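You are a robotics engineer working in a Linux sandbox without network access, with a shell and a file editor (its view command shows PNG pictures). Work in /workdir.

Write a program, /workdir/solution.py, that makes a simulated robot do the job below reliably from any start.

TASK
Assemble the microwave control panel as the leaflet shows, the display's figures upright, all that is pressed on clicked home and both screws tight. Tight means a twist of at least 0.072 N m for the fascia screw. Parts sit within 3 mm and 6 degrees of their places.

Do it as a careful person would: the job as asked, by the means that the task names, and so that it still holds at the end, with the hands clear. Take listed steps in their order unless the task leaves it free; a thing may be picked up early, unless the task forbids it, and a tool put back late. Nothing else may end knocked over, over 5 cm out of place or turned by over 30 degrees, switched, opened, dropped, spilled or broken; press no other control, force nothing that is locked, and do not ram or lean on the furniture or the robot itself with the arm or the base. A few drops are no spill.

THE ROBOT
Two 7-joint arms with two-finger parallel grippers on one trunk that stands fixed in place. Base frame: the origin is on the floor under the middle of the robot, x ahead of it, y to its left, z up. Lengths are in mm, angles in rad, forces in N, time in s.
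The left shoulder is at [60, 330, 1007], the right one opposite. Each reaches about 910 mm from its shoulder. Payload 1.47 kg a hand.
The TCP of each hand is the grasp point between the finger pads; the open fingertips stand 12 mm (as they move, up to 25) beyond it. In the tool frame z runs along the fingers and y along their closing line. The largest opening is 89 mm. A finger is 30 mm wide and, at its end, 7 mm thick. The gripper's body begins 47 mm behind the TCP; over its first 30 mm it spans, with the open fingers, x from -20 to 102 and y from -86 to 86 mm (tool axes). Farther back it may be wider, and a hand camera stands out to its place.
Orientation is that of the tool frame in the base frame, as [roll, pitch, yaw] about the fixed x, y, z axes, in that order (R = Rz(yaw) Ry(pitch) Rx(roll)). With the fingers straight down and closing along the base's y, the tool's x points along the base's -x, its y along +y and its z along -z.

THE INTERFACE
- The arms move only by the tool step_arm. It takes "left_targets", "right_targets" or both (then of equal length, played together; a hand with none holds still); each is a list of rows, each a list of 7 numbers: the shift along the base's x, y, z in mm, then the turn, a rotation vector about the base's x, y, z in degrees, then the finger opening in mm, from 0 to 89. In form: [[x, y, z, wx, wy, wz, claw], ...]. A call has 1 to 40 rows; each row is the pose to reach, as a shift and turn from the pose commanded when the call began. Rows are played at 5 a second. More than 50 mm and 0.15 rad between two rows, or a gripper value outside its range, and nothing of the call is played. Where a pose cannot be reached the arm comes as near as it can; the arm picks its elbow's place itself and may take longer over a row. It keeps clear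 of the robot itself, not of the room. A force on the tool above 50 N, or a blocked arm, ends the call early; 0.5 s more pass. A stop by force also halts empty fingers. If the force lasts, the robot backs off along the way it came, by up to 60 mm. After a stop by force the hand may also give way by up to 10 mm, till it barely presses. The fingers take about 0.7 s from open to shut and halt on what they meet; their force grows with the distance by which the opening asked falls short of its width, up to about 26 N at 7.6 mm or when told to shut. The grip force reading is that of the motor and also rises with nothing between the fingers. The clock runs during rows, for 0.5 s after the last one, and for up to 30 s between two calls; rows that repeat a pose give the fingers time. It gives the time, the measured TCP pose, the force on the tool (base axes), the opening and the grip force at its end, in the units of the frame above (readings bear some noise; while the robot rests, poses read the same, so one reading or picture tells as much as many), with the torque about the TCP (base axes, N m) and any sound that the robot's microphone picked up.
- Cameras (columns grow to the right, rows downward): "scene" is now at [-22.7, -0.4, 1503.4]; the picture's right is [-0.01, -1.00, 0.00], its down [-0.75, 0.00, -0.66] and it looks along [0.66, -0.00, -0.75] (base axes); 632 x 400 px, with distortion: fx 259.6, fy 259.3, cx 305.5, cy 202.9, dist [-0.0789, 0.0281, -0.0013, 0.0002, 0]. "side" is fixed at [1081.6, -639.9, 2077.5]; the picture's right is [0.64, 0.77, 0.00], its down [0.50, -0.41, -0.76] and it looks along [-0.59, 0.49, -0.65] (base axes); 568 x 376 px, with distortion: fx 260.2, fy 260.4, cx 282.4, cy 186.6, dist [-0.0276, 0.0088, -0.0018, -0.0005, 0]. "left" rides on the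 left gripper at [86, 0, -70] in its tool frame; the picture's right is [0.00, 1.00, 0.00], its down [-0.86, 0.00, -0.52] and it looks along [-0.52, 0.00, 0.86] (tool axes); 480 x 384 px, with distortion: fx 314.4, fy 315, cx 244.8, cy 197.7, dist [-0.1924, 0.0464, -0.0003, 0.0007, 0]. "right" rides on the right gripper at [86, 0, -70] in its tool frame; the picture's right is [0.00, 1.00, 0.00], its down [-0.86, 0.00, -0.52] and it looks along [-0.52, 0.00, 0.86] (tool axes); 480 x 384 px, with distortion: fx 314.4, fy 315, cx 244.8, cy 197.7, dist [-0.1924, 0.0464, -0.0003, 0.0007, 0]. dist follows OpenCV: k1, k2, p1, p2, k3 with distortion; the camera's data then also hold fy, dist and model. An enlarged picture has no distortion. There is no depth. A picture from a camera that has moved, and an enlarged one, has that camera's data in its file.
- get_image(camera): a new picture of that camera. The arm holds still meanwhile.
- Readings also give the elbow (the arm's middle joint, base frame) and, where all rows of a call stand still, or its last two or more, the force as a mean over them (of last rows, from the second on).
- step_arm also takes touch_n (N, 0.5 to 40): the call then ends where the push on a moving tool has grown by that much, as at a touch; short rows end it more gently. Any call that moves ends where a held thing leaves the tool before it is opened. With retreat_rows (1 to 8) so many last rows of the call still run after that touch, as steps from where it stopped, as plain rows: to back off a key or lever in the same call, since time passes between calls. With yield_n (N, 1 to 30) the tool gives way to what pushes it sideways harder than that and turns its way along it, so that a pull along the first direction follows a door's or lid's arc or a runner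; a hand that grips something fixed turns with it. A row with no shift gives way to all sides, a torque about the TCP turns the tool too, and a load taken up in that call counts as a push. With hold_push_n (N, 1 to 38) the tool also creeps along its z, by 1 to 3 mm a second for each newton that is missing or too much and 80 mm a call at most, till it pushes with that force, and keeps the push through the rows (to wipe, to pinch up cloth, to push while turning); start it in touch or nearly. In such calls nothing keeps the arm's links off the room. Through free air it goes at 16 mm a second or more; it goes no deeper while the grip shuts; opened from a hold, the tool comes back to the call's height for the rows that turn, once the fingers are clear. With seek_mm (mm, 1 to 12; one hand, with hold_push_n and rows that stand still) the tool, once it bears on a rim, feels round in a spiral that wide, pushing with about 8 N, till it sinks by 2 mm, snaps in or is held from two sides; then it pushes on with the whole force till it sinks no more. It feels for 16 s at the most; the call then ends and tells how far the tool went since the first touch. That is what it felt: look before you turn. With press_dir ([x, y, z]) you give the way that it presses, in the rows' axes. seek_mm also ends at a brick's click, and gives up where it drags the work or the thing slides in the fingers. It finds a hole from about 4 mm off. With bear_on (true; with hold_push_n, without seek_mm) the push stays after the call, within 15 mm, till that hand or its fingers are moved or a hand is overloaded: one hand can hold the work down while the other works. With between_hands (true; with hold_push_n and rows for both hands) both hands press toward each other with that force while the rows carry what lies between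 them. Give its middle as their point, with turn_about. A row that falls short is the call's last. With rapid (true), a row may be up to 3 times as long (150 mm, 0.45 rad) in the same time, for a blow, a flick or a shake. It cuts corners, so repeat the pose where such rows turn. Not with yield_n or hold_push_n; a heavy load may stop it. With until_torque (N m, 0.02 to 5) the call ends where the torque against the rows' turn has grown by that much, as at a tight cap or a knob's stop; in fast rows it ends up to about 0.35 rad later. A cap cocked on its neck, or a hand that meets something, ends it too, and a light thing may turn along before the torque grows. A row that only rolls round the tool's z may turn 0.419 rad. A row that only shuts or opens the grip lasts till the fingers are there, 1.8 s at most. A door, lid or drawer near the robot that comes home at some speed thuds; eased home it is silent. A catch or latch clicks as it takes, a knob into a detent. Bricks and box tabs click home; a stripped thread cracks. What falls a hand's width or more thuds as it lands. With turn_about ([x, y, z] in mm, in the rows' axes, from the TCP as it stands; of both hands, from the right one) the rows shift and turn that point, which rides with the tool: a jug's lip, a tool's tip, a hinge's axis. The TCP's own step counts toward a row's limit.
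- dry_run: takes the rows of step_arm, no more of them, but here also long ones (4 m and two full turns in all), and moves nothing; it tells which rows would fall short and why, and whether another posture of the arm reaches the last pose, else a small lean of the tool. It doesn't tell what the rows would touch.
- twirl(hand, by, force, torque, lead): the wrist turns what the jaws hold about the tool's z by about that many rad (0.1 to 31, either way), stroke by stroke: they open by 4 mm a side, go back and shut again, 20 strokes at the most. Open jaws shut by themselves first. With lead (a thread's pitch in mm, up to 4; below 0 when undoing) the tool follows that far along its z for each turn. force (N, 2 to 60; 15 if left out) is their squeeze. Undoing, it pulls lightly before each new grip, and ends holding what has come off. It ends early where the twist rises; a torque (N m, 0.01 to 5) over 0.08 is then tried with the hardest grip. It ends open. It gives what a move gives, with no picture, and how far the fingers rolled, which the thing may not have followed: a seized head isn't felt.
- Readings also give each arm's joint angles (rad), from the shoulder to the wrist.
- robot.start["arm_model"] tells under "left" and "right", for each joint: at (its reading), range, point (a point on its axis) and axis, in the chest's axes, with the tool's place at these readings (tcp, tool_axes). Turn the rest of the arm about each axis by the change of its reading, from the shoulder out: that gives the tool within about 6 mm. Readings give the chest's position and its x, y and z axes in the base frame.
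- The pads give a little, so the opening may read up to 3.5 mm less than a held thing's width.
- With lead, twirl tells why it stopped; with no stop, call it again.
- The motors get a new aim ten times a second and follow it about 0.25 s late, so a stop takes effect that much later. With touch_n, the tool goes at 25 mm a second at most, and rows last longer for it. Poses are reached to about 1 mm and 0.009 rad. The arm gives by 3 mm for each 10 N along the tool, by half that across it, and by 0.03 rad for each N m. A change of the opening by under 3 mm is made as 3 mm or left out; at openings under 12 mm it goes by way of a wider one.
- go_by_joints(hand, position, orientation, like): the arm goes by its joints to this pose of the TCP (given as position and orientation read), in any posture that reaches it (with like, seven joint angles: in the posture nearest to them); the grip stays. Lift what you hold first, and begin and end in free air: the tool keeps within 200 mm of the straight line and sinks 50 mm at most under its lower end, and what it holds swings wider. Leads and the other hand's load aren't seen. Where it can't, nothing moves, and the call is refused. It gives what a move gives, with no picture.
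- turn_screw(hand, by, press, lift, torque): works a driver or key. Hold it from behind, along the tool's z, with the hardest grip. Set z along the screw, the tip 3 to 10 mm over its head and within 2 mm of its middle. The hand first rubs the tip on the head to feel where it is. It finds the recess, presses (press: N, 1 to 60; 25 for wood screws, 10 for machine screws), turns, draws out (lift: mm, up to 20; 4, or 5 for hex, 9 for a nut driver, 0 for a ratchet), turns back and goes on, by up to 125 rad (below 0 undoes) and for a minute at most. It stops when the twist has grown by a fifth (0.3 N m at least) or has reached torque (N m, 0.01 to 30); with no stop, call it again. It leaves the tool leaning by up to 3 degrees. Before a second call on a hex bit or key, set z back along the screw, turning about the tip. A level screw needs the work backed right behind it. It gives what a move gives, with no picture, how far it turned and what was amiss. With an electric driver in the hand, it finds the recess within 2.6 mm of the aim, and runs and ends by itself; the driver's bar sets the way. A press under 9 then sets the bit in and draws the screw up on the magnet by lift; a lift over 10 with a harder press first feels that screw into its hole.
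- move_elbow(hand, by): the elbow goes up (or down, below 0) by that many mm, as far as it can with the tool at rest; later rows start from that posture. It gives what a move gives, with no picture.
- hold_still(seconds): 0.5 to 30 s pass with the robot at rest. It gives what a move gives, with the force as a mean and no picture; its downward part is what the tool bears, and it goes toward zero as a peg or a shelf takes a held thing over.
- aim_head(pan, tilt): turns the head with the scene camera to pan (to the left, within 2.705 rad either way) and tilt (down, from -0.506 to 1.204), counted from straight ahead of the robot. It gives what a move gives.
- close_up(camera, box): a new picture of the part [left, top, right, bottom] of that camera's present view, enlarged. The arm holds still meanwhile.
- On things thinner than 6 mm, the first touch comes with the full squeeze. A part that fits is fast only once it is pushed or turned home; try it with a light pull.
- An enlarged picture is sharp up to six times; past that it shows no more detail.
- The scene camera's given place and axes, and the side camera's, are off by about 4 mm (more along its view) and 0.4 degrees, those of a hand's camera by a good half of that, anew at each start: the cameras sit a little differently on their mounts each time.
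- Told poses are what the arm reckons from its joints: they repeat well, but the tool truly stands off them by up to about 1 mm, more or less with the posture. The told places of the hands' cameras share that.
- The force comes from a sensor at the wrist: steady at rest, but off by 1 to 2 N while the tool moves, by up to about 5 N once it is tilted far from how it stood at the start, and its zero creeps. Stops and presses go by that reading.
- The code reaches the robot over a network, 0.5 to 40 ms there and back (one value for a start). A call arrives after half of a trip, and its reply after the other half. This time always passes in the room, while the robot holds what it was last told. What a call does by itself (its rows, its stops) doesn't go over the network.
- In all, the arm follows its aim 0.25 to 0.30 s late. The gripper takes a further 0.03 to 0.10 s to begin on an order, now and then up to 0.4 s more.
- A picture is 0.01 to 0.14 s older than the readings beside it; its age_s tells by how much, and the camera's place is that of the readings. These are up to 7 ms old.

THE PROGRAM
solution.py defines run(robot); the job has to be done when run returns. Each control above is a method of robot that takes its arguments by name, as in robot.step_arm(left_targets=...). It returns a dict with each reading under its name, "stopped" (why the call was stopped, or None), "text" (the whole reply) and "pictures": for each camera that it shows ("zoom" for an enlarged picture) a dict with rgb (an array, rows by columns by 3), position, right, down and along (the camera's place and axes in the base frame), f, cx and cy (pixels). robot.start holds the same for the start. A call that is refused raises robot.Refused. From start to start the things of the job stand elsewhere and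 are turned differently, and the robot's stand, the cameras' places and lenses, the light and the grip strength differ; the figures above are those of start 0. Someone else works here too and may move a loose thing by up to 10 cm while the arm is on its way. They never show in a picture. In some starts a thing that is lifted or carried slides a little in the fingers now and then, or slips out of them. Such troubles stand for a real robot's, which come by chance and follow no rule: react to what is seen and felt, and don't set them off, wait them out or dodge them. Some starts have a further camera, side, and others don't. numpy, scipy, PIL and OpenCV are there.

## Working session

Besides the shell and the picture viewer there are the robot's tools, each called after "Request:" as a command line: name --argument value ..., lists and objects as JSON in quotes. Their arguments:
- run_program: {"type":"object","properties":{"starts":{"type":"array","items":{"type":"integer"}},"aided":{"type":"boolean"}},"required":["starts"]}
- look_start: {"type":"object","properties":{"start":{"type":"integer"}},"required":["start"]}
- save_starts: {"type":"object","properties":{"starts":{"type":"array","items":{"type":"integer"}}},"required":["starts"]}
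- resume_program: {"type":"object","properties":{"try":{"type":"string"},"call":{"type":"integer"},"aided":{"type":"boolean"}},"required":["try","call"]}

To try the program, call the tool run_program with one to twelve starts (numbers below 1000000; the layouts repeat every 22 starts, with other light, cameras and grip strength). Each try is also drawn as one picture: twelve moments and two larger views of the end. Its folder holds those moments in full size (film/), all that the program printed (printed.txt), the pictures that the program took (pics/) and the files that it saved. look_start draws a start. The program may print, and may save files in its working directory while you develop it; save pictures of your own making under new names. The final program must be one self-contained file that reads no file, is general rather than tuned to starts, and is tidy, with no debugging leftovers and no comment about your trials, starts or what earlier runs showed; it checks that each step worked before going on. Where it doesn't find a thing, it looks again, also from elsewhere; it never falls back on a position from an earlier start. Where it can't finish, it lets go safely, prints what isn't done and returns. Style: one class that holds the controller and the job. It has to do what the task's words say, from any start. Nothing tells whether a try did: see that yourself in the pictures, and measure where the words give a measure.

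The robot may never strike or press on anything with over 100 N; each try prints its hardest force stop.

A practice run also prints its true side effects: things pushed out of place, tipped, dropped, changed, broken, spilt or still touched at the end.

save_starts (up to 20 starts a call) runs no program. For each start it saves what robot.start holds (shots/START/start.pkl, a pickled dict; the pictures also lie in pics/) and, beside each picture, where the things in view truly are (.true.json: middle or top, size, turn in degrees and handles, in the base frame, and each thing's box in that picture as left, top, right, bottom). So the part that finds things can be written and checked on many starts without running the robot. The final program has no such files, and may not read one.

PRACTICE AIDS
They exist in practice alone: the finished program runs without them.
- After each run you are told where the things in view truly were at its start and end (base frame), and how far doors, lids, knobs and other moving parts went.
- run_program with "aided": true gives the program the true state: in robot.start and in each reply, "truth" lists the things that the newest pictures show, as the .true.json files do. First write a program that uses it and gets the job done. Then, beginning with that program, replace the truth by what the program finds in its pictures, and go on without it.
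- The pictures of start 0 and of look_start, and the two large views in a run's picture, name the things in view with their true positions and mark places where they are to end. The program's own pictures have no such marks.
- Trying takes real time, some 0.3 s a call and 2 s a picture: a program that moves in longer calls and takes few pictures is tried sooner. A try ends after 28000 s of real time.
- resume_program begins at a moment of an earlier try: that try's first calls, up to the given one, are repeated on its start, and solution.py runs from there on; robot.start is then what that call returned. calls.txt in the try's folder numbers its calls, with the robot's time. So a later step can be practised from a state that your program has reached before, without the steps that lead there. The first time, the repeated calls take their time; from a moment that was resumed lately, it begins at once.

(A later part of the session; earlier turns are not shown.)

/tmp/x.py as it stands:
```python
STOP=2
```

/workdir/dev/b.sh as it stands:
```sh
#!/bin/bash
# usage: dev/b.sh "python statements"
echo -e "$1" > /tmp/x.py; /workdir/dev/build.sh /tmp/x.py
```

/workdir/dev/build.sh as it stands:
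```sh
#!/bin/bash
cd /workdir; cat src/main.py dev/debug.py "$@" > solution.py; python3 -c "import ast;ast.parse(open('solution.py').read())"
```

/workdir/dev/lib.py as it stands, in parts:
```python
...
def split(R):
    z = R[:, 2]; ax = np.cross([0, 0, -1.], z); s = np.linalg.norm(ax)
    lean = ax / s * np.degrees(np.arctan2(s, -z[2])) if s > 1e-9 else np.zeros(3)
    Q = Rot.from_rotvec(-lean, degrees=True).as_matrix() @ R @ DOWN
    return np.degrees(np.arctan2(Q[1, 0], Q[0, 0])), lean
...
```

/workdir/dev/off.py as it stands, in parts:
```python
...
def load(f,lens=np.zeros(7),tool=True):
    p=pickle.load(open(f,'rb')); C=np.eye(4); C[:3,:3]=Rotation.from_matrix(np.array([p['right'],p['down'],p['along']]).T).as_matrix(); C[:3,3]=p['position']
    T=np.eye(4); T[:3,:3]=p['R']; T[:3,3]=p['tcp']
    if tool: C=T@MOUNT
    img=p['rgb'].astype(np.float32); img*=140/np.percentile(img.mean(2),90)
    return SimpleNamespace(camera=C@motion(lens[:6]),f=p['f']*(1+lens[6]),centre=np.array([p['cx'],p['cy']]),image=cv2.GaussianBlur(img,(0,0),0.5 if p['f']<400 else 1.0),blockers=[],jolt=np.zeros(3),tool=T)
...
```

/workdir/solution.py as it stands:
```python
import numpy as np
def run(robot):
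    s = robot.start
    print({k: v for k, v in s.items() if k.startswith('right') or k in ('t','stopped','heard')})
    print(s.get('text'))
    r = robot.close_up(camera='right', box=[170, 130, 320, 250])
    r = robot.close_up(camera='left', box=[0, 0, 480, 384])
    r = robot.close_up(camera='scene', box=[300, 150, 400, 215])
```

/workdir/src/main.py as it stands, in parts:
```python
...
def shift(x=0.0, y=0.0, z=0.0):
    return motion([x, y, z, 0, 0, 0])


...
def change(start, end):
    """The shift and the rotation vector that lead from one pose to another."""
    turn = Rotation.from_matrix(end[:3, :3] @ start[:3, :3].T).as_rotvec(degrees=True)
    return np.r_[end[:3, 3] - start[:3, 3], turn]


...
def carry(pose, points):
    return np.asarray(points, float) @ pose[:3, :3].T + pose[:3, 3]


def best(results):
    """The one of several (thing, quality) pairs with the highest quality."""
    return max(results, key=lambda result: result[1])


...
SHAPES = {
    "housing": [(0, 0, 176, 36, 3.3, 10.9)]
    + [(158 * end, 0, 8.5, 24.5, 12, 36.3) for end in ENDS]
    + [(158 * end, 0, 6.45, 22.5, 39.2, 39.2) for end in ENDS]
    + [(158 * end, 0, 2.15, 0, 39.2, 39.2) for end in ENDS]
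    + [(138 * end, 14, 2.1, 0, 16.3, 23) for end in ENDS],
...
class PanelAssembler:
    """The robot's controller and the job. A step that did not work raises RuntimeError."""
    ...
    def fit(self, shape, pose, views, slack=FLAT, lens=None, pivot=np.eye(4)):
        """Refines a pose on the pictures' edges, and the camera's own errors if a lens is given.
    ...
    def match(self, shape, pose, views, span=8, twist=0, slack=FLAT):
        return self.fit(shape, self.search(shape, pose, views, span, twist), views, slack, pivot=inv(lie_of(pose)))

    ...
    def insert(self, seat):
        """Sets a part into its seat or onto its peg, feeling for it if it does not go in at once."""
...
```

Request:
resume_program --try "070_start21" --call 113

```text
start 21: the program ran to its end; ended at 160 s after 3 calls; force stops 0; side effects: cp buzzer is still touched; picture: runs/072_start21/film.png
truly, at the start (base frame, mm): panel housing middle [612.0, 23.0, 759.0], turned -83.0 degrees; panel circuit board middle [728.0, 54.0, 768.0], turned -96.0 degrees; panel fascia middle [823.0, 66.0, 755.0], turned -89.0 degrees; display module middle [581.0, 326.0, 751.0], turned -119.0 degrees; plug-in relay middle [667.0, 255.0, 748.0], turned -100.0 degrees; plug-in relay middle [714.0, 346.0, 748.0], turned -52.0 degrees; buzzer middle [640.0, 292.0, 747.0], turned -93.0 degrees; blue panel button middle [701.0, -122.0, 746.0], turned -78.0 degrees; yellow panel button middle [623.0, -204.0, 746.0], turned -111.0 degrees; white panel button middle [519.0, -322.0, 746.0], turned -90.0 degrees; red panel button middle [554.0, -223.0, 746.0], turned -68.0 degrees; green panel button middle [700.0, -286.0, 746.0], turned -70.0 degrees; panel knob middle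 [664.0, 341.0, 748.0], turned -59.0 degrees; panel knob middle [824.0, 368.0, 748.0], turned -75.0 degrees; fascia screw middle [713.0, -178.0, 757.0], turned -67.0 degrees; fascia screw middle [728.0, -212.0, 757.0], turned -67.0 degrees
truly, at the end (base frame, mm): panel housing middle [612.0, 23.0, 759.0], turned -83.0 degrees; panel circuit board middle [612.0, 23.0, 774.0], turned -83.0 degrees; panel fascia middle [823.0, 66.0, 755.0], turned -89.0 degrees; buzzer middle [639.0, -77.0, 770.0], turned -41.0 degrees; blue panel button middle [701.0, -122.0, 746.0], turned -78.0 degrees; yellow panel button middle [623.0, -204.0, 746.0], turned -111.0 degrees; white panel button middle [519.0, -322.0, 746.0], turned -90.0 degrees; red panel button middle [554.0, -223.0, 746.0], turned -68.0 degrees; panel knob middle [824.0, 368.0, 748.0], turned -75.0 degrees; fascia screw block middle [721.0, -195.0, 748.0], turned -67.0 degrees; board rest middle [728.0, 54.0, 745.0], turned -96.0 degrees; purple screwdriver middle [657.0, -388.0, 755.0], turned -36.0 degrees; leaflet middle [1020.0, 161.0, 873.0], turned -103.0 degrees
{'stopped': None, 't': 159.7, 'right_position': [429.8, -480.2, 1000.1], 'right_orientation': [-3.138, -0.002, 0.003], 'right_ft_force': [0.1, 0.2, -0.3], 'right_mean force': [0.12, 0.24, -0.36], 'right_torque': [-0.03, 0.02, -0.02], 'right_opening': 88.7, 'right_grip_force': 0.1, 'right_joint angles': [-0.367, -0.257, -0.019, 2.211, -0.002, 1.185, -0.387], 'right_elbow': [38.0, -323.1, 1303.9]}
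t: 159.7
left_position: [648.1, -74.9, 789.9]
left_orientation: [3.137, 0.004, 0.375]
left_ft_force: [0.4, 0.5, 8.2]
left_mean force: [-0.37, 0.85, 7.01]
left_torque: [0.02, 0.06, 0.0]
left_opening: 13.9
left_grip_force: 28.0
left_joint angles: [0.658, 1.157, -0.141, 0.757, 0.143, 1.234, 0.929]
left_elbow: [292.9, 159.0, 1077.1]
right_position: [429.8, -480.2, 1000.1]
right_orientation: [-3.138, -0.002, 0.003]
right_ft_force: [0.1, 0.2, -0.3]
right_mean force: [0.12, 0.24, -0.36]
right_torque: [-0.03, 0.02, -0.02]
right_opening: 88.7
right_grip_force: 0.1
right_joint angles: [-0.367, -0.257, -0.019, 2.211, -0.002, 1.185, -0.387]
right_elbow: [38.0, -323.1, 1303.9]
left joints allow a turn about the tool's z of: [4.189, -2.269]
chest position: [-0.2, 0.0, 1007.0]
chest axes: [[1.0, 0.0, 0.0002], [0.0, 1.0, 0.0], [-0.0002, 0.0, 1.0]]
```

Request:
resume_program --try "070_start21" --call 114

```text
start 21: the program ran to its end; ended at 162 s after 3 calls; force stops 0; side effects: cp buzzer is still touched; picture: runs/073_start21/film.png
truly, at the start (base frame, mm): panel housing middle [612.0, 23.0, 759.0], turned -83.0 degrees; panel circuit board middle [728.0, 54.0, 768.0], turned -96.0 degrees; panel fascia middle [823.0, 66.0, 755.0], turned -89.0 degrees; display module middle [581.0, 326.0, 751.0], turned -119.0 degrees; plug-in relay middle [667.0, 255.0, 748.0], turned -100.0 degrees; plug-in relay middle [714.0, 346.0, 748.0], turned -52.0 degrees; buzzer middle [640.0, 292.0, 747.0], turned -93.0 degrees; blue panel button middle [701.0, -122.0, 746.0], turned -78.0 degrees; yellow panel button middle [623.0, -204.0, 746.0], turned -111.0 degrees; white panel button middle [519.0, -322.0, 746.0], turned -90.0 degrees; red panel button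 middle [554.0, -223.0, 746.0], turned -68.0 degrees; green panel button middle [700.0, -286.0, 746.0], turned -70.0 degrees; panel knob middle [664.0, 341.0, 748.0], turned -59.0 degrees; panel knob middle [824.0, 368.0, 748.0], turned -75.0 degrees; fascia screw middle [713.0, -178.0, 757.0], turned -67.0 degrees; fascia screw middle [728.0, -212.0, 757.0], turned -67.0 degrees
truly, at the end (base frame, mm): panel housing middle [612.0, 23.0, 759.0], turned -83.0 degrees; panel circuit board middle [612.0, 23.0, 774.0], turned -83.0 degrees; panel fascia middle [823.0, 66.0, 755.0], turned -89.0 degrees; buzzer middle [638.0, -77.0, 770.0], turned -41.0 degrees; blue panel button middle [701.0, -122.0, 746.0], turned -78.0 degrees; yellow panel button middle [623.0, -204.0, 746.0], turned -111.0 degrees; white panel button middle [519.0, -322.0, 746.0], turned -90.0 degrees; red panel button middle [554.0, -223.0, 746.0], turned -68.0 degrees; panel knob middle [824.0, 368.0, 748.0], turned -75.0 degrees; fascia screw block middle [721.0, -195.0, 748.0], turned -67.0 degrees; board rest middle [728.0, 54.0, 745.0], turned -96.0 degrees; purple screwdriver middle [657.0, -388.0, 755.0], turned -36.0 degrees; leaflet middle [1020.0, 161.0, 873.0], turned -103.0 degrees
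{'stopped': None, 't': 162.3, 'right_position': [429.9, -480.2, 1000.0], 'right_orientation': [-3.138, -0.002, 0.003], 'right_ft_force': [0.1, 0.3, -0.3], 'right_mean force': [0.15, 0.24, -0.33], 'right_torque': [-0.05, 0.02, -0.01], 'right_opening': 88.7, 'right_grip_force': 0.1, 'right_joint angles': [-0.367, -0.257, -0.019, 2.211, -0.002, 1.185, -0.387], 'right_elbow': [38.0, -323.1, 1303.9]}
t: 162.3
left_position: [646.8, -74.5, 789.8]
left_orientation: [-3.14, 0.012, 0.375]
left_ft_force: [1.0, -0.2, 2.6]
left_mean force: [0.85, -0.1, 3.15]
left_torque: [-0.01, 0.02, 0.01]
left_opening: 13.9
left_grip_force: 28.0
left_joint angles: [0.654, 1.164, -0.14, 0.74, 0.143, 1.251, 0.929]
left_elbow: [293.9, 159.0, 1075.1]
right_position: [429.9, -480.2, 1000.0]
right_orientation: [-3.138, -0.002, 0.003]
right_ft_force: [0.1, 0.3, -0.3]
right_mean force: [0.15, 0.24, -0.33]
right_torque: [-0.05, 0.02, -0.01]
right_opening: 88.7
right_grip_force: 0.1
right_joint angles: [-0.367, -0.257, -0.019, 2.211, -0.002, 1.185, -0.387]
right_elbow: [38.0, -323.1, 1303.9]
left joints allow a turn about the tool's z of: [4.189, -2.269]
chest position: [-0.1, 0.0, 1007.0]
chest axes: [[1.0, 0.0, 0.0], [0.0, 1.0, 0.0], [0.0, 0.0, 1.0]]
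```

```bash
cd /workdir; dev/b.sh "STOP=6; KEEP=True"; tail -3 solution.py
```

```text
    except SystemExit: pass
    except RuntimeError as e: print('GAVE UP', e)
STOP=6; KEEP=True
```

Request:
run_program --starts '[21]' --aided true

```text
start 21: the program ran to its end; ended at 160 s after 114 calls; force stops 0; side effects: none; picture: runs/074_start21/film.png
truly, at the start (base frame, mm): panel housing middle [612.0, 23.0, 759.0], turned -83.0 degrees; panel circuit board middle [728.0, 54.0, 768.0], turned -96.0 degrees; panel fascia middle [823.0, 66.0, 755.0], turned -89.0 degrees; display module middle [581.0, 326.0, 751.0], turned -119.0 degrees; plug-in relay middle [667.0, 255.0, 748.0], turned -100.0 degrees; plug-in relay middle [714.0, 346.0, 748.0], turned -52.0 degrees; buzzer middle [640.0, 292.0, 747.0], turned -93.0 degrees; blue panel button middle [701.0, -122.0, 746.0], turned -78.0 degrees; yellow panel button middle [623.0, -204.0, 746.0], turned -111.0 degrees; white panel button middle [519.0, -322.0, 746.0], turned -90.0 degrees; red panel button middle [554.0, -223.0, 746.0], turned -68.0 degrees; green panel button middle [700.0, -286.0, 746.0], turned -70.0 degrees; panel knob middle [664.0, 341.0, 748.0], turned -59.0 degrees; panel knob middle [824.0, 368.0, 748.0], turned -75.0 degrees; fascia screw middle [713.0, -178.0, 757.0], turned -67.0 degrees; fascia screw middle [728.0, -212.0, 757.0], turned -67.0 degrees
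truly, at the end (base frame, mm): panel housing middle [612.0, 23.0, 759.0], turned -83.0 degrees; panel circuit board middle [612.0, 24.0, 774.0], turned -83.0 degrees; panel fascia middle [823.0, 66.0, 755.0], turned -89.0 degrees; display module middle [604.0, 93.0, 770.0], turned -84.0 degrees; plug-in relay middle [667.0, 255.0, 748.0], turned -100.0 degrees; plug-in relay middle [714.0, 346.0, 748.0], turned -52.0 degrees; buzzer middle [636.0, -77.0, 765.0], turned -42.0 degrees; blue panel button middle [701.0, -122.0, 746.0], turned -78.0 degrees; yellow panel button middle [623.0, -204.0, 746.0], turned -111.0 degrees; white panel button middle [519.0, -322.0, 746.0], turned -90.0 degrees; red panel button middle [554.0, -223.0, 746.0], turned -68.0 degrees; green panel button middle [700.0, -286.0, 746.0], turned -70.0 degrees; panel knob middle [664.0, 341.0, 748.0], turned -59.0 degrees; panel knob middle [824.0, 368.0, 748.0], turned -75.0 degrees; fascia screw middle [713.0, -178.0, 757.0], turned -67.0 degrees; fascia screw middle [728.0, -212.0, 757.0], turned -67.0 degrees
```

```bash
cd /workdir; sed -n '/STEP 5/,$p' runs/074_start21/log.txt | cut -c1-230; ls runs/074_start21 | tail -30 | tr '\n' ' '
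```

```text
  87  121.8 STEP 5 set a buzzer on
  92  126.7     m029 inspect_small q=0.97 [642.5 292.8 740.0]@-90.0 d [0.5 -1.2 0.0 0.0 0.0 0.0]
  92  126.7     m030 inspect_small q=0.97 [642.5 292.8 740.0]@0.0 d [0.5 -1.2 0.0 0.0 0.0 0.0]
  92  126.7   find buzzer [642.5 292.8 740.0]@-90.0 TRUE buzzer [640.0 292.0 747.0]@-93.0 tilt 0 z [740.0, 754.0]
  92  126.7   plan left tilt 0 grip [-2.1 7.7 27.8]@105.0 twist -26/56
  97  135.4     m031 locate q=0.96 [640.4 292.4 739.0]@-90.0 d [-2.2 -0.4 -1.0 0.0 0.0 0.0]
  97  135.4     m032 locate q=0.96 [640.3 292.4 738.9]@-90.0 d [-2.2 -0.4 1.4 0.0 0.0 0.0]
  97  135.4     m033 locate q=0.96 [640.4 292.4 739.1]@-90.0 d [-2.1 -0.4 -3.4 0.0 0.0 0.0]
  99  139.2   grip 13.9 28.0
 100  139.2     m034 measure_held q=0.85 [639.1 292.3 739.2]@-134.9 d [-1.0 0.2 0.3 -0.0 -0.1 0.1] [0.85]
 100  139.2   measure_held [639.1 292.3 739.2]@-134.9 tilt 0.1 TRUE buzzer [639.0 292.0 747.0]@-93.0 tilt 0 z [740.0, 754.0]
 106  145.9     m035 locate q=0.65 [614.5 22.2 739.7]@-83.6 d [1.9 -1.2 0.9 0.0 0.0 0.0]
 106  145.9     m036 locate q=0.58 [613.9 23.8 737.8]@-83.9 d [1.3 0.4 1.6 0.0 0.0 -0.4]
 106  145.9     m037 locate q=0.59 [614.9 22.7 740.8]@-83.6 d [2.3 -0.8 -0.4 0.0 0.0 0.0]
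 107  145.9     m038 measure_held q=0.94 [636.1 -78.0 802.9]@-83.7 d [0.2 -0.0 0.1 0.2 -0.5 0.0] [0.94, 0.94, 0.42, 0.46, 0.43]
 107  145.9   measure_held [636.1 -78.0 802.9]@-83.7 tilt 0.5 TRUE buzzer [635.0 -77.0 810.0]@-42.0 tilt 0 z [803.0, 817.0]
 109  152.2   lower err [0.3 -0.2 4.1 0.2 -0.0 -0.2] F [-0.1 0.0 0.0]
 110  152.2     m039 insert q=0.69 [615.5 23.6 741.1]@-83.5 d [1.0 1.3 1.4 0.0 0.0 0.0]
 111  155.0       hold 8 [-1.5 0.4 7.7]
 111  155.0       HEARD snap
 112  157.5   push 8 err [-0.8 0.5 0.4 -0.0 0.2 -0.2] F [0.4 -0.2 1.3]
 114  159.9 CHECKPOINT real 250
 114  159.9 STEP 6 click a buzzer home
 114  159.9 CHECKPOINT real 250
m025.jpg m025.pkl m026.jpg m026.pkl m027.jpg m028.jpg m028.pkl m029.jpg m029.pkl m030.jpg m030.pkl m031.jpg m031.pkl m032.jpg m032.pkl m033.jpg m033.pkl m034.jpg m035.jpg m035.pkl m036.jpg m036.pkl m037.jpg m037.pkl m038.jpg m039.jpg m039.pkl pics printed.txt solution.py 
```

```bash
cd /workdir; python3 - <<'E'
import cv2,numpy as np
ims=[cv2.imread(f'runs/074_start21/m0{n}.jpg') for n in (35,36)]
cv2.imwrite('/tmp/m.png',cv2.resize(np.vstack(ims),None,fx=1.6,fy=1.6))
print(ims[0].shape)
E
grep -E "calibrate|locate|insert q" runs/074_start21/log.txt | cut -c1-150
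```

```text
(384, 960, 3)
  20   29.4     m005 calibrate q=0.93 [612.4 23.1 739.2]@-83.4 d [-1.3 -1.3 -0.8 0.0 0.0 0.2]
  20   29.4   calibrate right [ 1.11  0.06  1.   -0.05 -0.13  0.01  0.29] [612.4 23.1 739.2]@-83.4
  33   48.1     m006 calibrate q=0.96 [613.7 22.8 738.6]@-83.3 d [-1.8 0.4 -0.6 0.0 0.0 0.1]
  33   48.1   calibrate left [-0.54  0.63  4.07 -0.11 -0.05 -0.17  0.22] [613.7 22.8 738.6]@-83.3
  43   61.9     m011 locate q=0.65 [730.0 54.3 749.4]@-95.5 d [0.7 1.2 -0.6 0.0 0.0 0.1]
  43   61.9     m012 locate q=0.65 [730.0 54.2 749.4]@-95.5 d [0.7 1.2 1.9 0.0 0.0 0.1]
  43   61.9     m013 locate q=0.66 [730.0 54.2 749.5]@-95.5 d [0.7 1.2 -3.0 0.0 0.0 0.1]
  54   73.0     m015 locate q=0.91 [614.2 23.2 739.6]@-83.4 d [0.5 0.4 1.0 0.0 0.0 -0.1]
  54   73.0     m016 locate q=0.68 [612.7 25.1 736.8]@-83.5 d [-1.0 2.2 0.7 0.0 0.0 -0.1]
  54   73.0     m017 locate q=0.91 [614.2 23.2 739.7]@-83.4 d [0.5 0.4 -1.4 0.0 0.0 -0.1]
  70   97.3     m020 locate q=0.99 [581.7 326.0 739.4]@-119.3 d [-2.1 0.2 -0.6 0.0 0.0 0.0]
  70   97.3     m021 locate q=0.99 [581.7 326.0 739.3]@-119.3 d [-2.1 0.2 1.8 0.0 0.0 0.0]
  70   97.3     m022 locate q=0.79 [582.5 325.4 740.0]@-119.2 d [-1.2 -0.5 -2.5 0.0 0.0 0.1]
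  79  109.2     m024 locate q=0.73 [612.6 23.4 738.7]@-83.6 d [-1.6 0.2 -0.9 0.0 0.0 -0.2]
  79  109.2     m025 locate q=0.72 [612.6 23.4 738.7]@-83.6 d [-1.6 0.2 1.5 0.0 0.0 -0.2]
  79  109.2     m026 locate q=0.60 [613.6 23.5 738.9]@-83.3 d [-0.6 0.2 -3.2 0.0 0.0 0.1]
  83  114.2     m028 insert q=0.81 [612.9 23.6 738.9]@-83.4 d [0.3 0.1 0.2 0.0 0.0 0.2]
  97  135.4     m031 locate q=0.96 [640.4 292.4 739.0]@-90.0 d [-2.2 -0.4 -1.0 0.0 0.0 0.0]
  97  135.4     m032 locate q=0.96 [640.3 292.4 738.9]@-90.0 d [-2.2 -0.4 1.4 0.0 0.0 0.0]
  97  135.4     m033 locate q=0.96 [640.4 292.4 739.1]@-90.0 d [-2.1 -0.4 -3.4 0.0 0.0 0.0]
 106  145.9     m035 locate q=0.65 [614.5 22.2 739.7]@-83.6 d [1.9 -1.2 0.9 0.0 0.0 0.0]
 106  145.9     m036 locate q=0.58 [613.9 23.8 737.8]@-83.9 d [1.3 0.4 1.6 0.0 0.0 -0.4]
 106  145.9     m037 locate q=0.59 [614.9 22.7 740.8]@-83.6 d [2.3 -0.8 -0.4 0.0 0.0 0.0]
 110  152.2     m039 insert q=0.69 [615.5 23.6 741.1]@-83.5 d [1.0 1.3 1.4 0.0 0.0 0.0]
```

View /tmp/m.png

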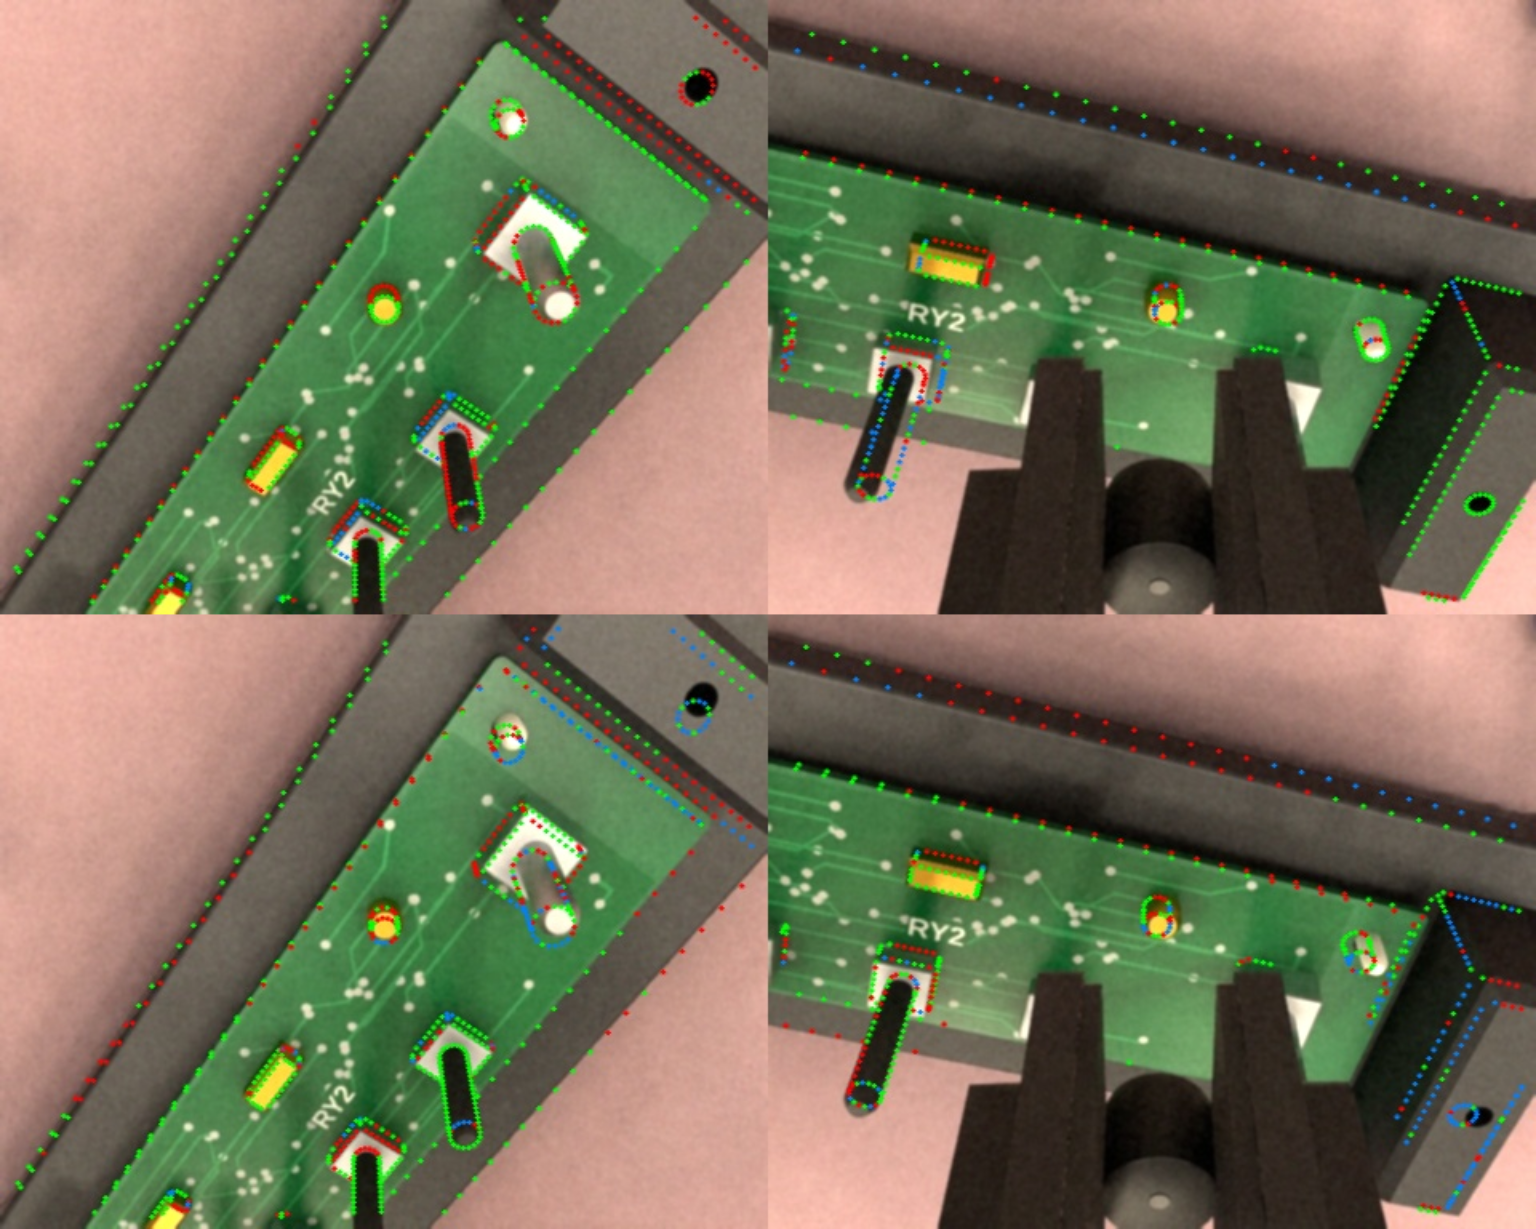

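```bash
cd /workdir; cat > dev/ins.py <<'E'
import sys,glob,re,collections,numpy as np
rows=collections.defaultdict(list)
for pre in sys.argv[1:]:
  for f in sorted(glob.glob(f'runs/{pre}*/log.txt')):
    txt=open(f).read()
    for blk in re.split(r'(?=STEP \d+ )',txt)[1:]:
        m=re.match(r'STEP (\d+) (.*)',blk); what=m.group(2)
        if not what.startswith('set'): continue
        key=re.sub(r'\d|left |right ','',what)
        qs=[float(x) for x in re.findall(r'locate q=([\d.]+)',blk)][-3:]
        pushes=re.findall(r'push \d+ err \[([^\]]*)\]',blk); low=re.findall(r'lower err \[([^\]]*)\]',blk)
        if not pushes or not qs: continue
        p=[float(x) for x in pushes[-1].split()]; l=[float(x) for x in low[-1].split()]
        rows[key].append((max(qs),len(pushes),'HEARD' in blk,l[2],p[2],np.hypot(*p[:2]),f.split('/')[1]))
for k,v in rows.items():
    a=np.array([r[:6] for r in v],float)
    print(k,len(v),'q pct',np.percentile(a[:,0],[0,10,50]).round(2),'pushes>1:',int((a[:,1]>1).sum()),'clicked',int(a[:,2].sum()))
    for c in (0,1):
        s=a[a[:,2]==c]
        if len(s): print('   clicked' if c else '   not    ','touch z',np.percentile(s[:,3],[0,10,50,90,100]).round(1),'end z',np.percentile(s[:,4],[0,10,50,90,100]).round(1),'aside',np.percentile(s[:,5],[50,90,100]).round(1))
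E
python3 dev/ins.py 05 06; ls runs | cut -c1-3 | uniq -c | tail -30 | tr '\n' ' '
```

```text
set a display on 31 q pct [0.73 0.8  0.99] pushes>1: 1 clicked 31
   clicked touch z [ 6.4  6.9  7.4  8.2 10.5] end z [0.2 0.6 1.1 1.8 4.5] aside [0.4 0.8 1.5]
set a buzzer on 30 q pct [0.65 0.92 0.97] pushes>1: 0 clicked 10
   not     touch z [0.  0.2 1.  2.8 3.3] end z [-0.3 -0.1  0.2  0.7  2.8] aside [0.8 1.1 1.3]
   clicked touch z [1.7 2.3 2.8 3.4 3.5] end z [-1.7 -1.7 -1.2 -0.8 -0.7] aside [1.3 1.4 1.7]
set a relay on 58 q pct [0.73 0.91 0.98] pushes>1: 0 clicked 2
   not     touch z [0.  0.2 1.2 1.9 4.2] end z [-0.2  0.   1.   1.8  2.1] aside [0.4 0.8 1.2]
   clicked touch z [0.8 1.2 2.8 4.4 4.8] end z [0.6 0.7 1.  1.2 1.3] aside [0.8 1.  1. ]
set the screw in 84 q pct [0.62 0.71 0.85] pushes>1: 30 clicked 1
   not     touch z [-1.3 -1.   4.6  7.  11.8] end z [-4.  -1.3 -0.6  1.   2.4] aside [0.6 1.9 3.3]
   clicked touch z [6. 6. 6. 6. 6.] end z [-0.6 -0.6 -0.6 -0.6 -0.6] aside [1.2 1.2 1.2]
set button  on 138 q pct [0.57 0.8  0.92] pushes>1: 11 clicked 123
   not     touch z [3.8 4.5 5.  5.6 6.2] end z [-2.6 -0.7  1.1  3.4  3.6] aside [ 1.2  1.9 12.1]
   clicked touch z [-0.4  0.3  4.4  5.4  9.9] end z [-2.5 -1.8 -1.2 -0.5  2.7] aside [1.2 2.  3.6]
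set knob  on 54 q pct [0.65 0.83 0.9 ] pushes>1: 1 clicked 0
   not     touch z [-0.9 -0.5  1.   3.3  7.9] end z [-1.1 -0.5  0.8  1.4  2.3] aside [0.5 1.  1.7]
      1 045       1 046       1 047       1 048       1 049       1 050       1 051       9 052       1 053       1 054      12 055       8 056       1 057       1 058      11 059       1 060       2 061       3 062       4 063       1 064       4 065       5 066      10 067       8 068       8 069      11 070       1 071       1 072       1 073       1 074 
```

```bash
cd /workdir; cat > /tmp/t.py <<'E'
import sys,pickle; sys.path.insert(0,'src')
from main import *
np.set_printoptions(precision=2,suppress=True)
P=PanelAssembler.__new__(PanelAssembler)
for n,seat in ((24,(-70,0,17.6)),(35,(103.3,12,17.6))):
    shape,pose,views,a,k,truth=pickle.load(open(f'runs/074_start21/m0{n}.pkl','rb'))
    for v in views: v.image=v.image.astype(np.float32)
    H=len(SHAPES['housing'])
    for name,sh in (('all',shape),('board',shape[H:]),('housing',shape[:H])):
        for h in (0,-2.5,2.5):
            p,q=P.match(sh,shift(z=h)@pose,views,8,3)
            print(n,name,h,round(q,2),p[:3,3],carry(p,seat))
    print([ (t['name'],t['centre'],t['yaw']) for t in truth if 'board' in t['name'] or 'hous' in t['name']])
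E
python3 /tmp/t.py
```

```text
24 all 0 0.72 [612.62  23.43 738.71] [604.79  92.99 756.31]
24 all -2.5 0.73 [612.61  23.44 738.66] [604.78  93.   756.26]
24 all 2.5 0.59 [613.59  23.47 738.91] [605.47  93.   756.51]
24 board 0 0.76 [612.62  23.44 738.69] [604.73  93.   756.29]
24 board -2.5 0.75 [612.62  23.45 738.62] [604.73  93.   756.22]
24 board 2.5 0.76 [612.63  23.44 738.69] [604.75  93.   756.29]
24 housing 0 0.72 [612.01  22.94 738.87] [604.77  92.56 756.47]
24 housing -2.5 0.69 [612.06  23.07 738.64] [604.75  92.69 756.24]
24 housing 2.5 0.7 [612.03  22.74 739.09] [604.86  92.37 756.69]
[('panel housing', [612.0, 23.0, 759.0], -83.0), ('panel circuit board', [612.0, 23.0, 774.0], -83.0)]
35 all 0 0.65 [614.53  22.26 739.67] [638.05 -79.04 757.27]
35 all -2.5 0.57 [613.89  23.82 737.8 ] [636.72 -77.64 755.4 ]
35 all 2.5 0.59 [614.87  22.66 740.78] [638.4  -78.64 758.38]
35 board 0 0.72 [615.58  23.09 741.2 ] [638.33 -78.39 758.8 ]
35 board -2.5 0.71 [615.64  23.08 741.15] [638.3  -78.42 758.75]
35 board 2.5 0.72 [615.6   23.05 741.25] [638.39 -78.41 758.85]
35 housing 0 0.8 [614.52  21.87 739.11] [637.98 -79.44 756.71]
35 housing -2.5 0.76 [613.01  21.44 738.18] [637.08 -79.73 755.78]
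35 housing 2.5 0.77 [614.53  23.03 739.93] [638.19 -78.24 757.53]
[('panel housing', [612.0, 23.0, 759.0], -83.0), ('panel circuit board', [612.0, 23.0, 774.0], -83.0)]
```

```bash
cd /workdir; cat > /tmp/t.py <<'E'
import sys,pickle; sys.path.insert(0,'src')
from main import *
np.set_printoptions(precision=2,suppress=True)
P=PanelAssembler.__new__(PanelAssembler)
for n,seat in ((24,(-70,0,17.6)),(35,(103.3,12,17.6))):
    shape,pose,views,a,k,truth=pickle.load(open(f'runs/074_start21/m0{n}.pkl','rb'))
    for v in views: v.image=v.image.astype(np.float32)
    H=len(SHAPES['housing'])
    ph,q=P.match(shape[:H],pose,views,8,3)
    for name,sh in (('board',shape[H:]),):
        for h in (0,-2.5,2.5):
            p,q=P.match(sh,shift(z=h)@pose,views,8,3)
            for _ in range(2): p,q=P.fit(sh,p,views,(20,20,2,2,2,20),pivot=shift(*seat))
            print(n,name,h,round(q,2),p[:3,3],carry(p,seat), change(np.eye(4),inv(ph)@p))
    print([t for t in truth if 'board' in t['name'] or 'hous' in t['name']])
E
python3 /tmp/t.py; sed -n '/STEP 2/,/STEP 5/p' runs/074_start21/log.txt | grep -v ' m0' | cut -c1-200
```

```text
24 board 0 0.77 [612.7   23.49 738.6 ] [604.76  93.02 756.26] [-0.48  0.75 -0.28  0.22  0.05  0.53]
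24 board -2.5 0.78 [612.7   23.49 738.6 ] [604.76  93.02 756.26] [-0.48  0.75 -0.28  0.22  0.05  0.53]
24 board 2.5 0.77 [612.7   23.49 738.61] [604.76  93.02 756.28] [-0.47  0.75 -0.27  0.23  0.06  0.53]
[{'name': 'panel housing', 'centre': [612.0, 23.0, 759.0], 'size': [352.0, 72.0, 39.0], 'yaw': -83.0, 'tilt': 0, 'foot_top_z': [740.0, 779.0]}, {'name': 'panel circuit board', 'centre': [612.0, 23.0, 774.0], 'size': [292.0, 44.0, 36.0], 'yaw': -83.0, 'tilt': 0, 'foot_top_z': [756.0, 791.0]}]
35 board 0 0.75 [614.67  22.92 741.65] [638.26 -78.46 758.67] [-1.03  0.26  2.54 -1.62  0.13 -0.2 ]
35 board -2.5 0.76 [614.69  22.93 741.65] [638.26 -78.46 758.68] [-1.03  0.28  2.53 -1.59  0.13 -0.21]
35 board 2.5 0.75 [614.7   22.93 741.66] [638.26 -78.46 758.68] [-1.03  0.3   2.54 -1.58  0.14 -0.21]
[{'name': 'panel housing', 'centre': [612.0, 23.0, 759.0], 'size': [352.0, 72.0, 39.0], 'yaw': -83.0, 'tilt': 0, 'foot_top_z': [740.0, 779.0]}, {'name': 'panel circuit board', 'centre': [612.0, 23.0, 774.0], 'size': [292.0, 44.0, 36.0], 'yaw': -83.0, 'tilt': 0, 'foot_top_z': [756.0, 791.0]}]
  33   48.1 STEP 2 lay the board in
  38   51.5   find board [729.3 53.0 750.0]@-95.6 TRUE panel circuit board [728.0 54.0 768.0]@-96.0 tilt 0 z [750.0, 785.0]
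  38   51.5   plan left tilt 4 grip [-11.2 6.6 32.8]@90.0 twist 16/35
  45   66.5   grip 26.0 27.4
  46   66.5   measure_held [729.9 54.2 750.4]@-95.5 tilt 0.4 TRUE panel circuit board [728.0 54.0 768.0]@-96.0 tilt 0 z [750.0, 785.0]
  55   73.0   measure_held [614.1 23.2 863.5]@-83.3 tilt 0.0 TRUE panel circuit board [612.0 22.0 881.0]@-84.0 tilt 1 z [862.0, 900.0]
  57   80.9   lower err [0.3 0.4 9.5 -0.1 -0.1 -0.1] F [-0.4 0.0 -1.0]
  58   83.4   push 4 err [-0.3 1.4 0.8 -0.3 0.0 0.2] F [-2.0 1.7 3.4]
  60   85.8 CHECKPOINT real 118
  60   85.8 STEP 3 set a display on
  65   90.5   legibility 0.64
  65   90.5   legibility 0.23
  65   90.5   find display [583.7 325.8 740.0]@-119.4 TRUE display module [581.0 326.0 751.0]@-119.0 tilt 0 z [740.0, 763.0]
  65   90.5   plan left tilt 0 grip [0.0 0.0 27.9]@-0.0 twist -119/-60
  72  101.1   grip 23.9 28.1
  73  101.1   measure_held [581.5 325.8 739.8]@-119.3 tilt 0.4 TRUE display module [582.0 326.0 752.0]@-119.0 tilt 0 z [740.0, 763.0]
  80  109.2   measure_held [605.7 92.4 803.8]@-83.2 tilt 0.1 TRUE display module [606.0 93.0 815.0]@-83.0 tilt 0 z [804.0, 827.0]
  82  114.2   lower err [0.1 -0.8 8.8 0.1 0.0 -0.0] F [-0.4 -0.1 0.3]
  84  116.9       hold 16 [-1.7 1.2 15.2]
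  84  116.9       HEARD snap
  85  119.5   push 16 err [-0.9 -0.7 1.5 -0.0 0.2 -0.0] F [0.0 -0.2 2.9]
  87  121.8 CHECKPOINT real 183
  87  121.8 STEP 4 click a display home
  87  121.8 CHECKPOINT real 183
  87  121.8 STEP 5 set a buzzer on
```

```bash
cd /workdir; cat > /tmp/t.py <<'E'
import sys,pickle; sys.path.insert(0,'src')
from main import *
np.set_printoptions(precision=2,suppress=True)
P=PanelAssembler.__new__(PanelAssembler)
for n,seat in ((24,(-70,0,17.6)),(35,(103.3,12,17.6))):
    shape,pose,views,a,k,truth=pickle.load(open(f'runs/074_start21/m0{n}.pkl','rb'))
    for v in views: v.image=v.image.astype(np.float32)
    H=len(SHAPES['housing'])
    for i,v in enumerate(views):
      for name,sh in (('all',shape),('board',shape[H:]),('housing',shape[:H])):
        p,q=best(P.match(sh,shift(z=h)@pose,[v],8,3,(20,20,4,0,0,20)) for h in (0,-2.5,2.5))
        p2,q2=P.fit(sh,p,[v],(20,20,4,2,2,20),pivot=shift(*seat))
        print(n,i,name,round(q,2),carry(p,seat),change(pose,p)[3:],'| free',round(q2,2),carry(p2,seat),change(pose,p2)[3:])
E
python3 /tmp/t.py; cat runs/074_start21/pics/*zoom.json | grep -o '"age_s": [0-9.]*' | sort | uniq -c
```

```text
24 0 all 0.73 [605.21  92.98 756.15] [0.   0.   0.04] | free 0.72 [605.08  93.01 756.3 ] [ 0.24 -0.58 -0.19]
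24 0 board 0.74 [605.21  92.99 756.35] [0.   0.   0.09] | free 0.74 [605.15  92.98 756.19] [0.16 0.21 0.02]
24 0 housing 0.78 [606.12  92.5  757.23] [ 0.    0.   -0.04] | free 0.78 [606.03  92.48 756.72] [-0.02  0.42 -0.06]
24 1 all 0.75 [604.58  92.84 757.16] [ 0.    0.   -0.21] | free 0.69 [604.4   92.75 757.1 ] [ 0.12 -0.92  0.  ]
24 1 board 0.75 [604.38  92.71 757.38] [ 0.    0.   -0.01] | free 0.84 [604.36  92.97 757.76] [ 0.64 -0.04 -0.04]
24 1 housing 0.0 [604.53  94.19 756.88] [ 0.    0.   -0.06] | free 0.0 [604.53  94.19 756.87] [-0.02 -0.   -0.06]
35 0 all 0.72 [638.12 -79.4  758.56] [0.   0.   0.04] | free 0.8 [638.17 -79.34 759.36] [ 1.03  1.74 -0.29]
35 0 board 0.72 [638.23 -79.33 759.3 ] [ 0.    0.   -0.14] | free 0.79 [638.06 -79.3  759.03] [ 1.04  2.06 -0.29]
35 0 housing 0.94 [636.85 -79.7  754.53] [0.   0.   0.18] | free 0.97 [636.75 -79.3  754.84] [ 1.19 -0.31  0.05]
35 1 all 0.77 [639.27 -77.37 759.37] [ 0.    0.   -0.04] | free 0.77 [639.34 -77.4  759.51] [ 0.62  0.5  -0.38]
35 1 board 0.81 [639.49 -77.32 759.78] [ 0.    0.   -0.07] | free 0.82 [639.49 -77.35 759.82] [ 0.16  0.35 -0.2 ]
35 1 housing 0.67 [638.31 -78.81 757.23] [0. 0. 0.] | free 0.67 [638.3  -78.83 757.19] [-0.02  0.05 -0.01]
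      1 "age_s": 0.079
      1 "age_s": 0.08
      6 "age_s": 0.081
      2 "age_s": 0.082
      2 "age_s": 0.083
      2 "age_s": 0.084
      1 "age_s": 0.085
      3 "age_s": 0.086
      1 "age_s": 0.087
      1 "age_s": 0.089
      2 "age_s": 0.091
      3 "age_s": 0.093
      1 "age_s": 0.094
      1 "age_s": 0.095
      3 "age_s": 0.096
      4 "age_s": 0.098
      1 "age_s": 0.099
      2 "age_s": 0.1
      1 "age_s": 0.101
      2 "age_s": 0.102
      1 "age_s": 0.105
      1 "age_s": 0.106
      1 "age_s": 0.109
      1 "age_s": 0.11
      2 "age_s": 0.113
```

```bash
cd /workdir; python3 - <<'E'
import cv2,numpy as np,glob,re
ims=[cv2.imread(f'runs/074_start21/m0{n}.jpg') for n in (11,24)]
cv2.imwrite('/tmp/m.png',cv2.resize(np.vstack(ims),None,fx=1.6,fy=1.6))
for f in sorted(glob.glob('runs/0[4-7]*/log.txt')):
    txt=open(f).read(); out=[]
    for blk in re.split(r'(?=STEP \d+ )',txt)[1:]:
        m=re.match(r'STEP (\d+) (.*)',blk); n=int(m.group(1))
        qs=[float(x) for x in re.findall(r'locate q=([\d.]+)',blk)]
        if n==2 and qs: out.append(max(qs[:3]))
        if n in (3,5,7,9) and qs: out.append(max(qs[-3:]))
    if len(out)>2: print(f.split('/')[1], int(f.split('start')[1].split('/')[0])%22, out)
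E
```

```text
042_start3 3 [0.75, 0.99, 0.97, 0.98, 0.96]
042_start4 4 [0.75, 0.91, 0.97, 0.98, 0.98]
052_start22 0 [0.74, 0.99, 0.97, 0.98, 0.98]
052_start23 1 [0.71, 0.99, 0.98, 0.98, 0.98]
052_start26 4 [0.66, 0.97, 0.97, 0.98, 0.98]
052_start27 5 [0.67, 0.99, 0.97, 0.97, 0.98]
052_start28 6 [0.72, 0.98, 0.95, 0.96, 0.98]
052_start29 7 [0.66, 0.98, 0.97, 0.98, 0.98]
052_start30 8 [0.74, 0.98, 0.97, 0.98, 0.98]
052_start31 9 [0.65, 0.92, 0.97, 0.98, 0.97]
052_start32 10 [0.63, 0.73, 0.94, 0.98, 0.97]
053_start22 0 [0.99, 0.97, 0.98]
054_start22 0 [0.99, 0.97, 0.98, 0.98]
055_start24 2 [0.74, 0.99, 0.97, 0.98, 0.98]
055_start49 5 [0.72, 0.99, 0.98, 0.98, 0.98]
055_start50 6 [0.69, 0.99, 0.97, 0.98, 0.98]
055_start51 7 [0.66, 0.99, 0.96, 0.98, 0.98]
055_start53 9 [0.65, 0.9, 0.97, 0.98, 0.97]
059_start66 0 [0.61, 0.93, 0.94, 0.98, 0.98]
059_start67 1 [0.67, 0.99, 0.98, 0.98, 0.98]
059_start68 2 [0.72, 0.99, 0.97, 0.98, 0.98]
059_start69 3 [0.67, 0.99, 0.98, 0.98, 0.95]
059_start70 4 [0.71, 0.98, 0.96, 0.98, 0.95]
059_start71 5 [0.69, 0.99, 0.96, 0.95, 0.96]
059_start72 6 [0.68, 0.99, 0.96, 0.98, 0.97]
059_start73 7 [0.72, 0.99, 0.96, 0.98, 0.98]
059_start74 8 [0.74, 0.98, 0.97, 0.98, 0.98]
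059_start75 9 [0.65, 0.99, 0.96, 0.98, 0.98]
059_start76 10 [0.66, 0.99, 0.97, 0.98, 0.98]
062_start67 1 [0.61, 0.8, 0.7, 0.82, 0.8]
062_start76 10 [0.61, 0.79, 0.65, 0.79, 0.73]
062_start98 10 [0.65, 0.78, 0.7, 0.76, 0.78]
074_start21 21 [0.66, 0.73, 0.65]
```

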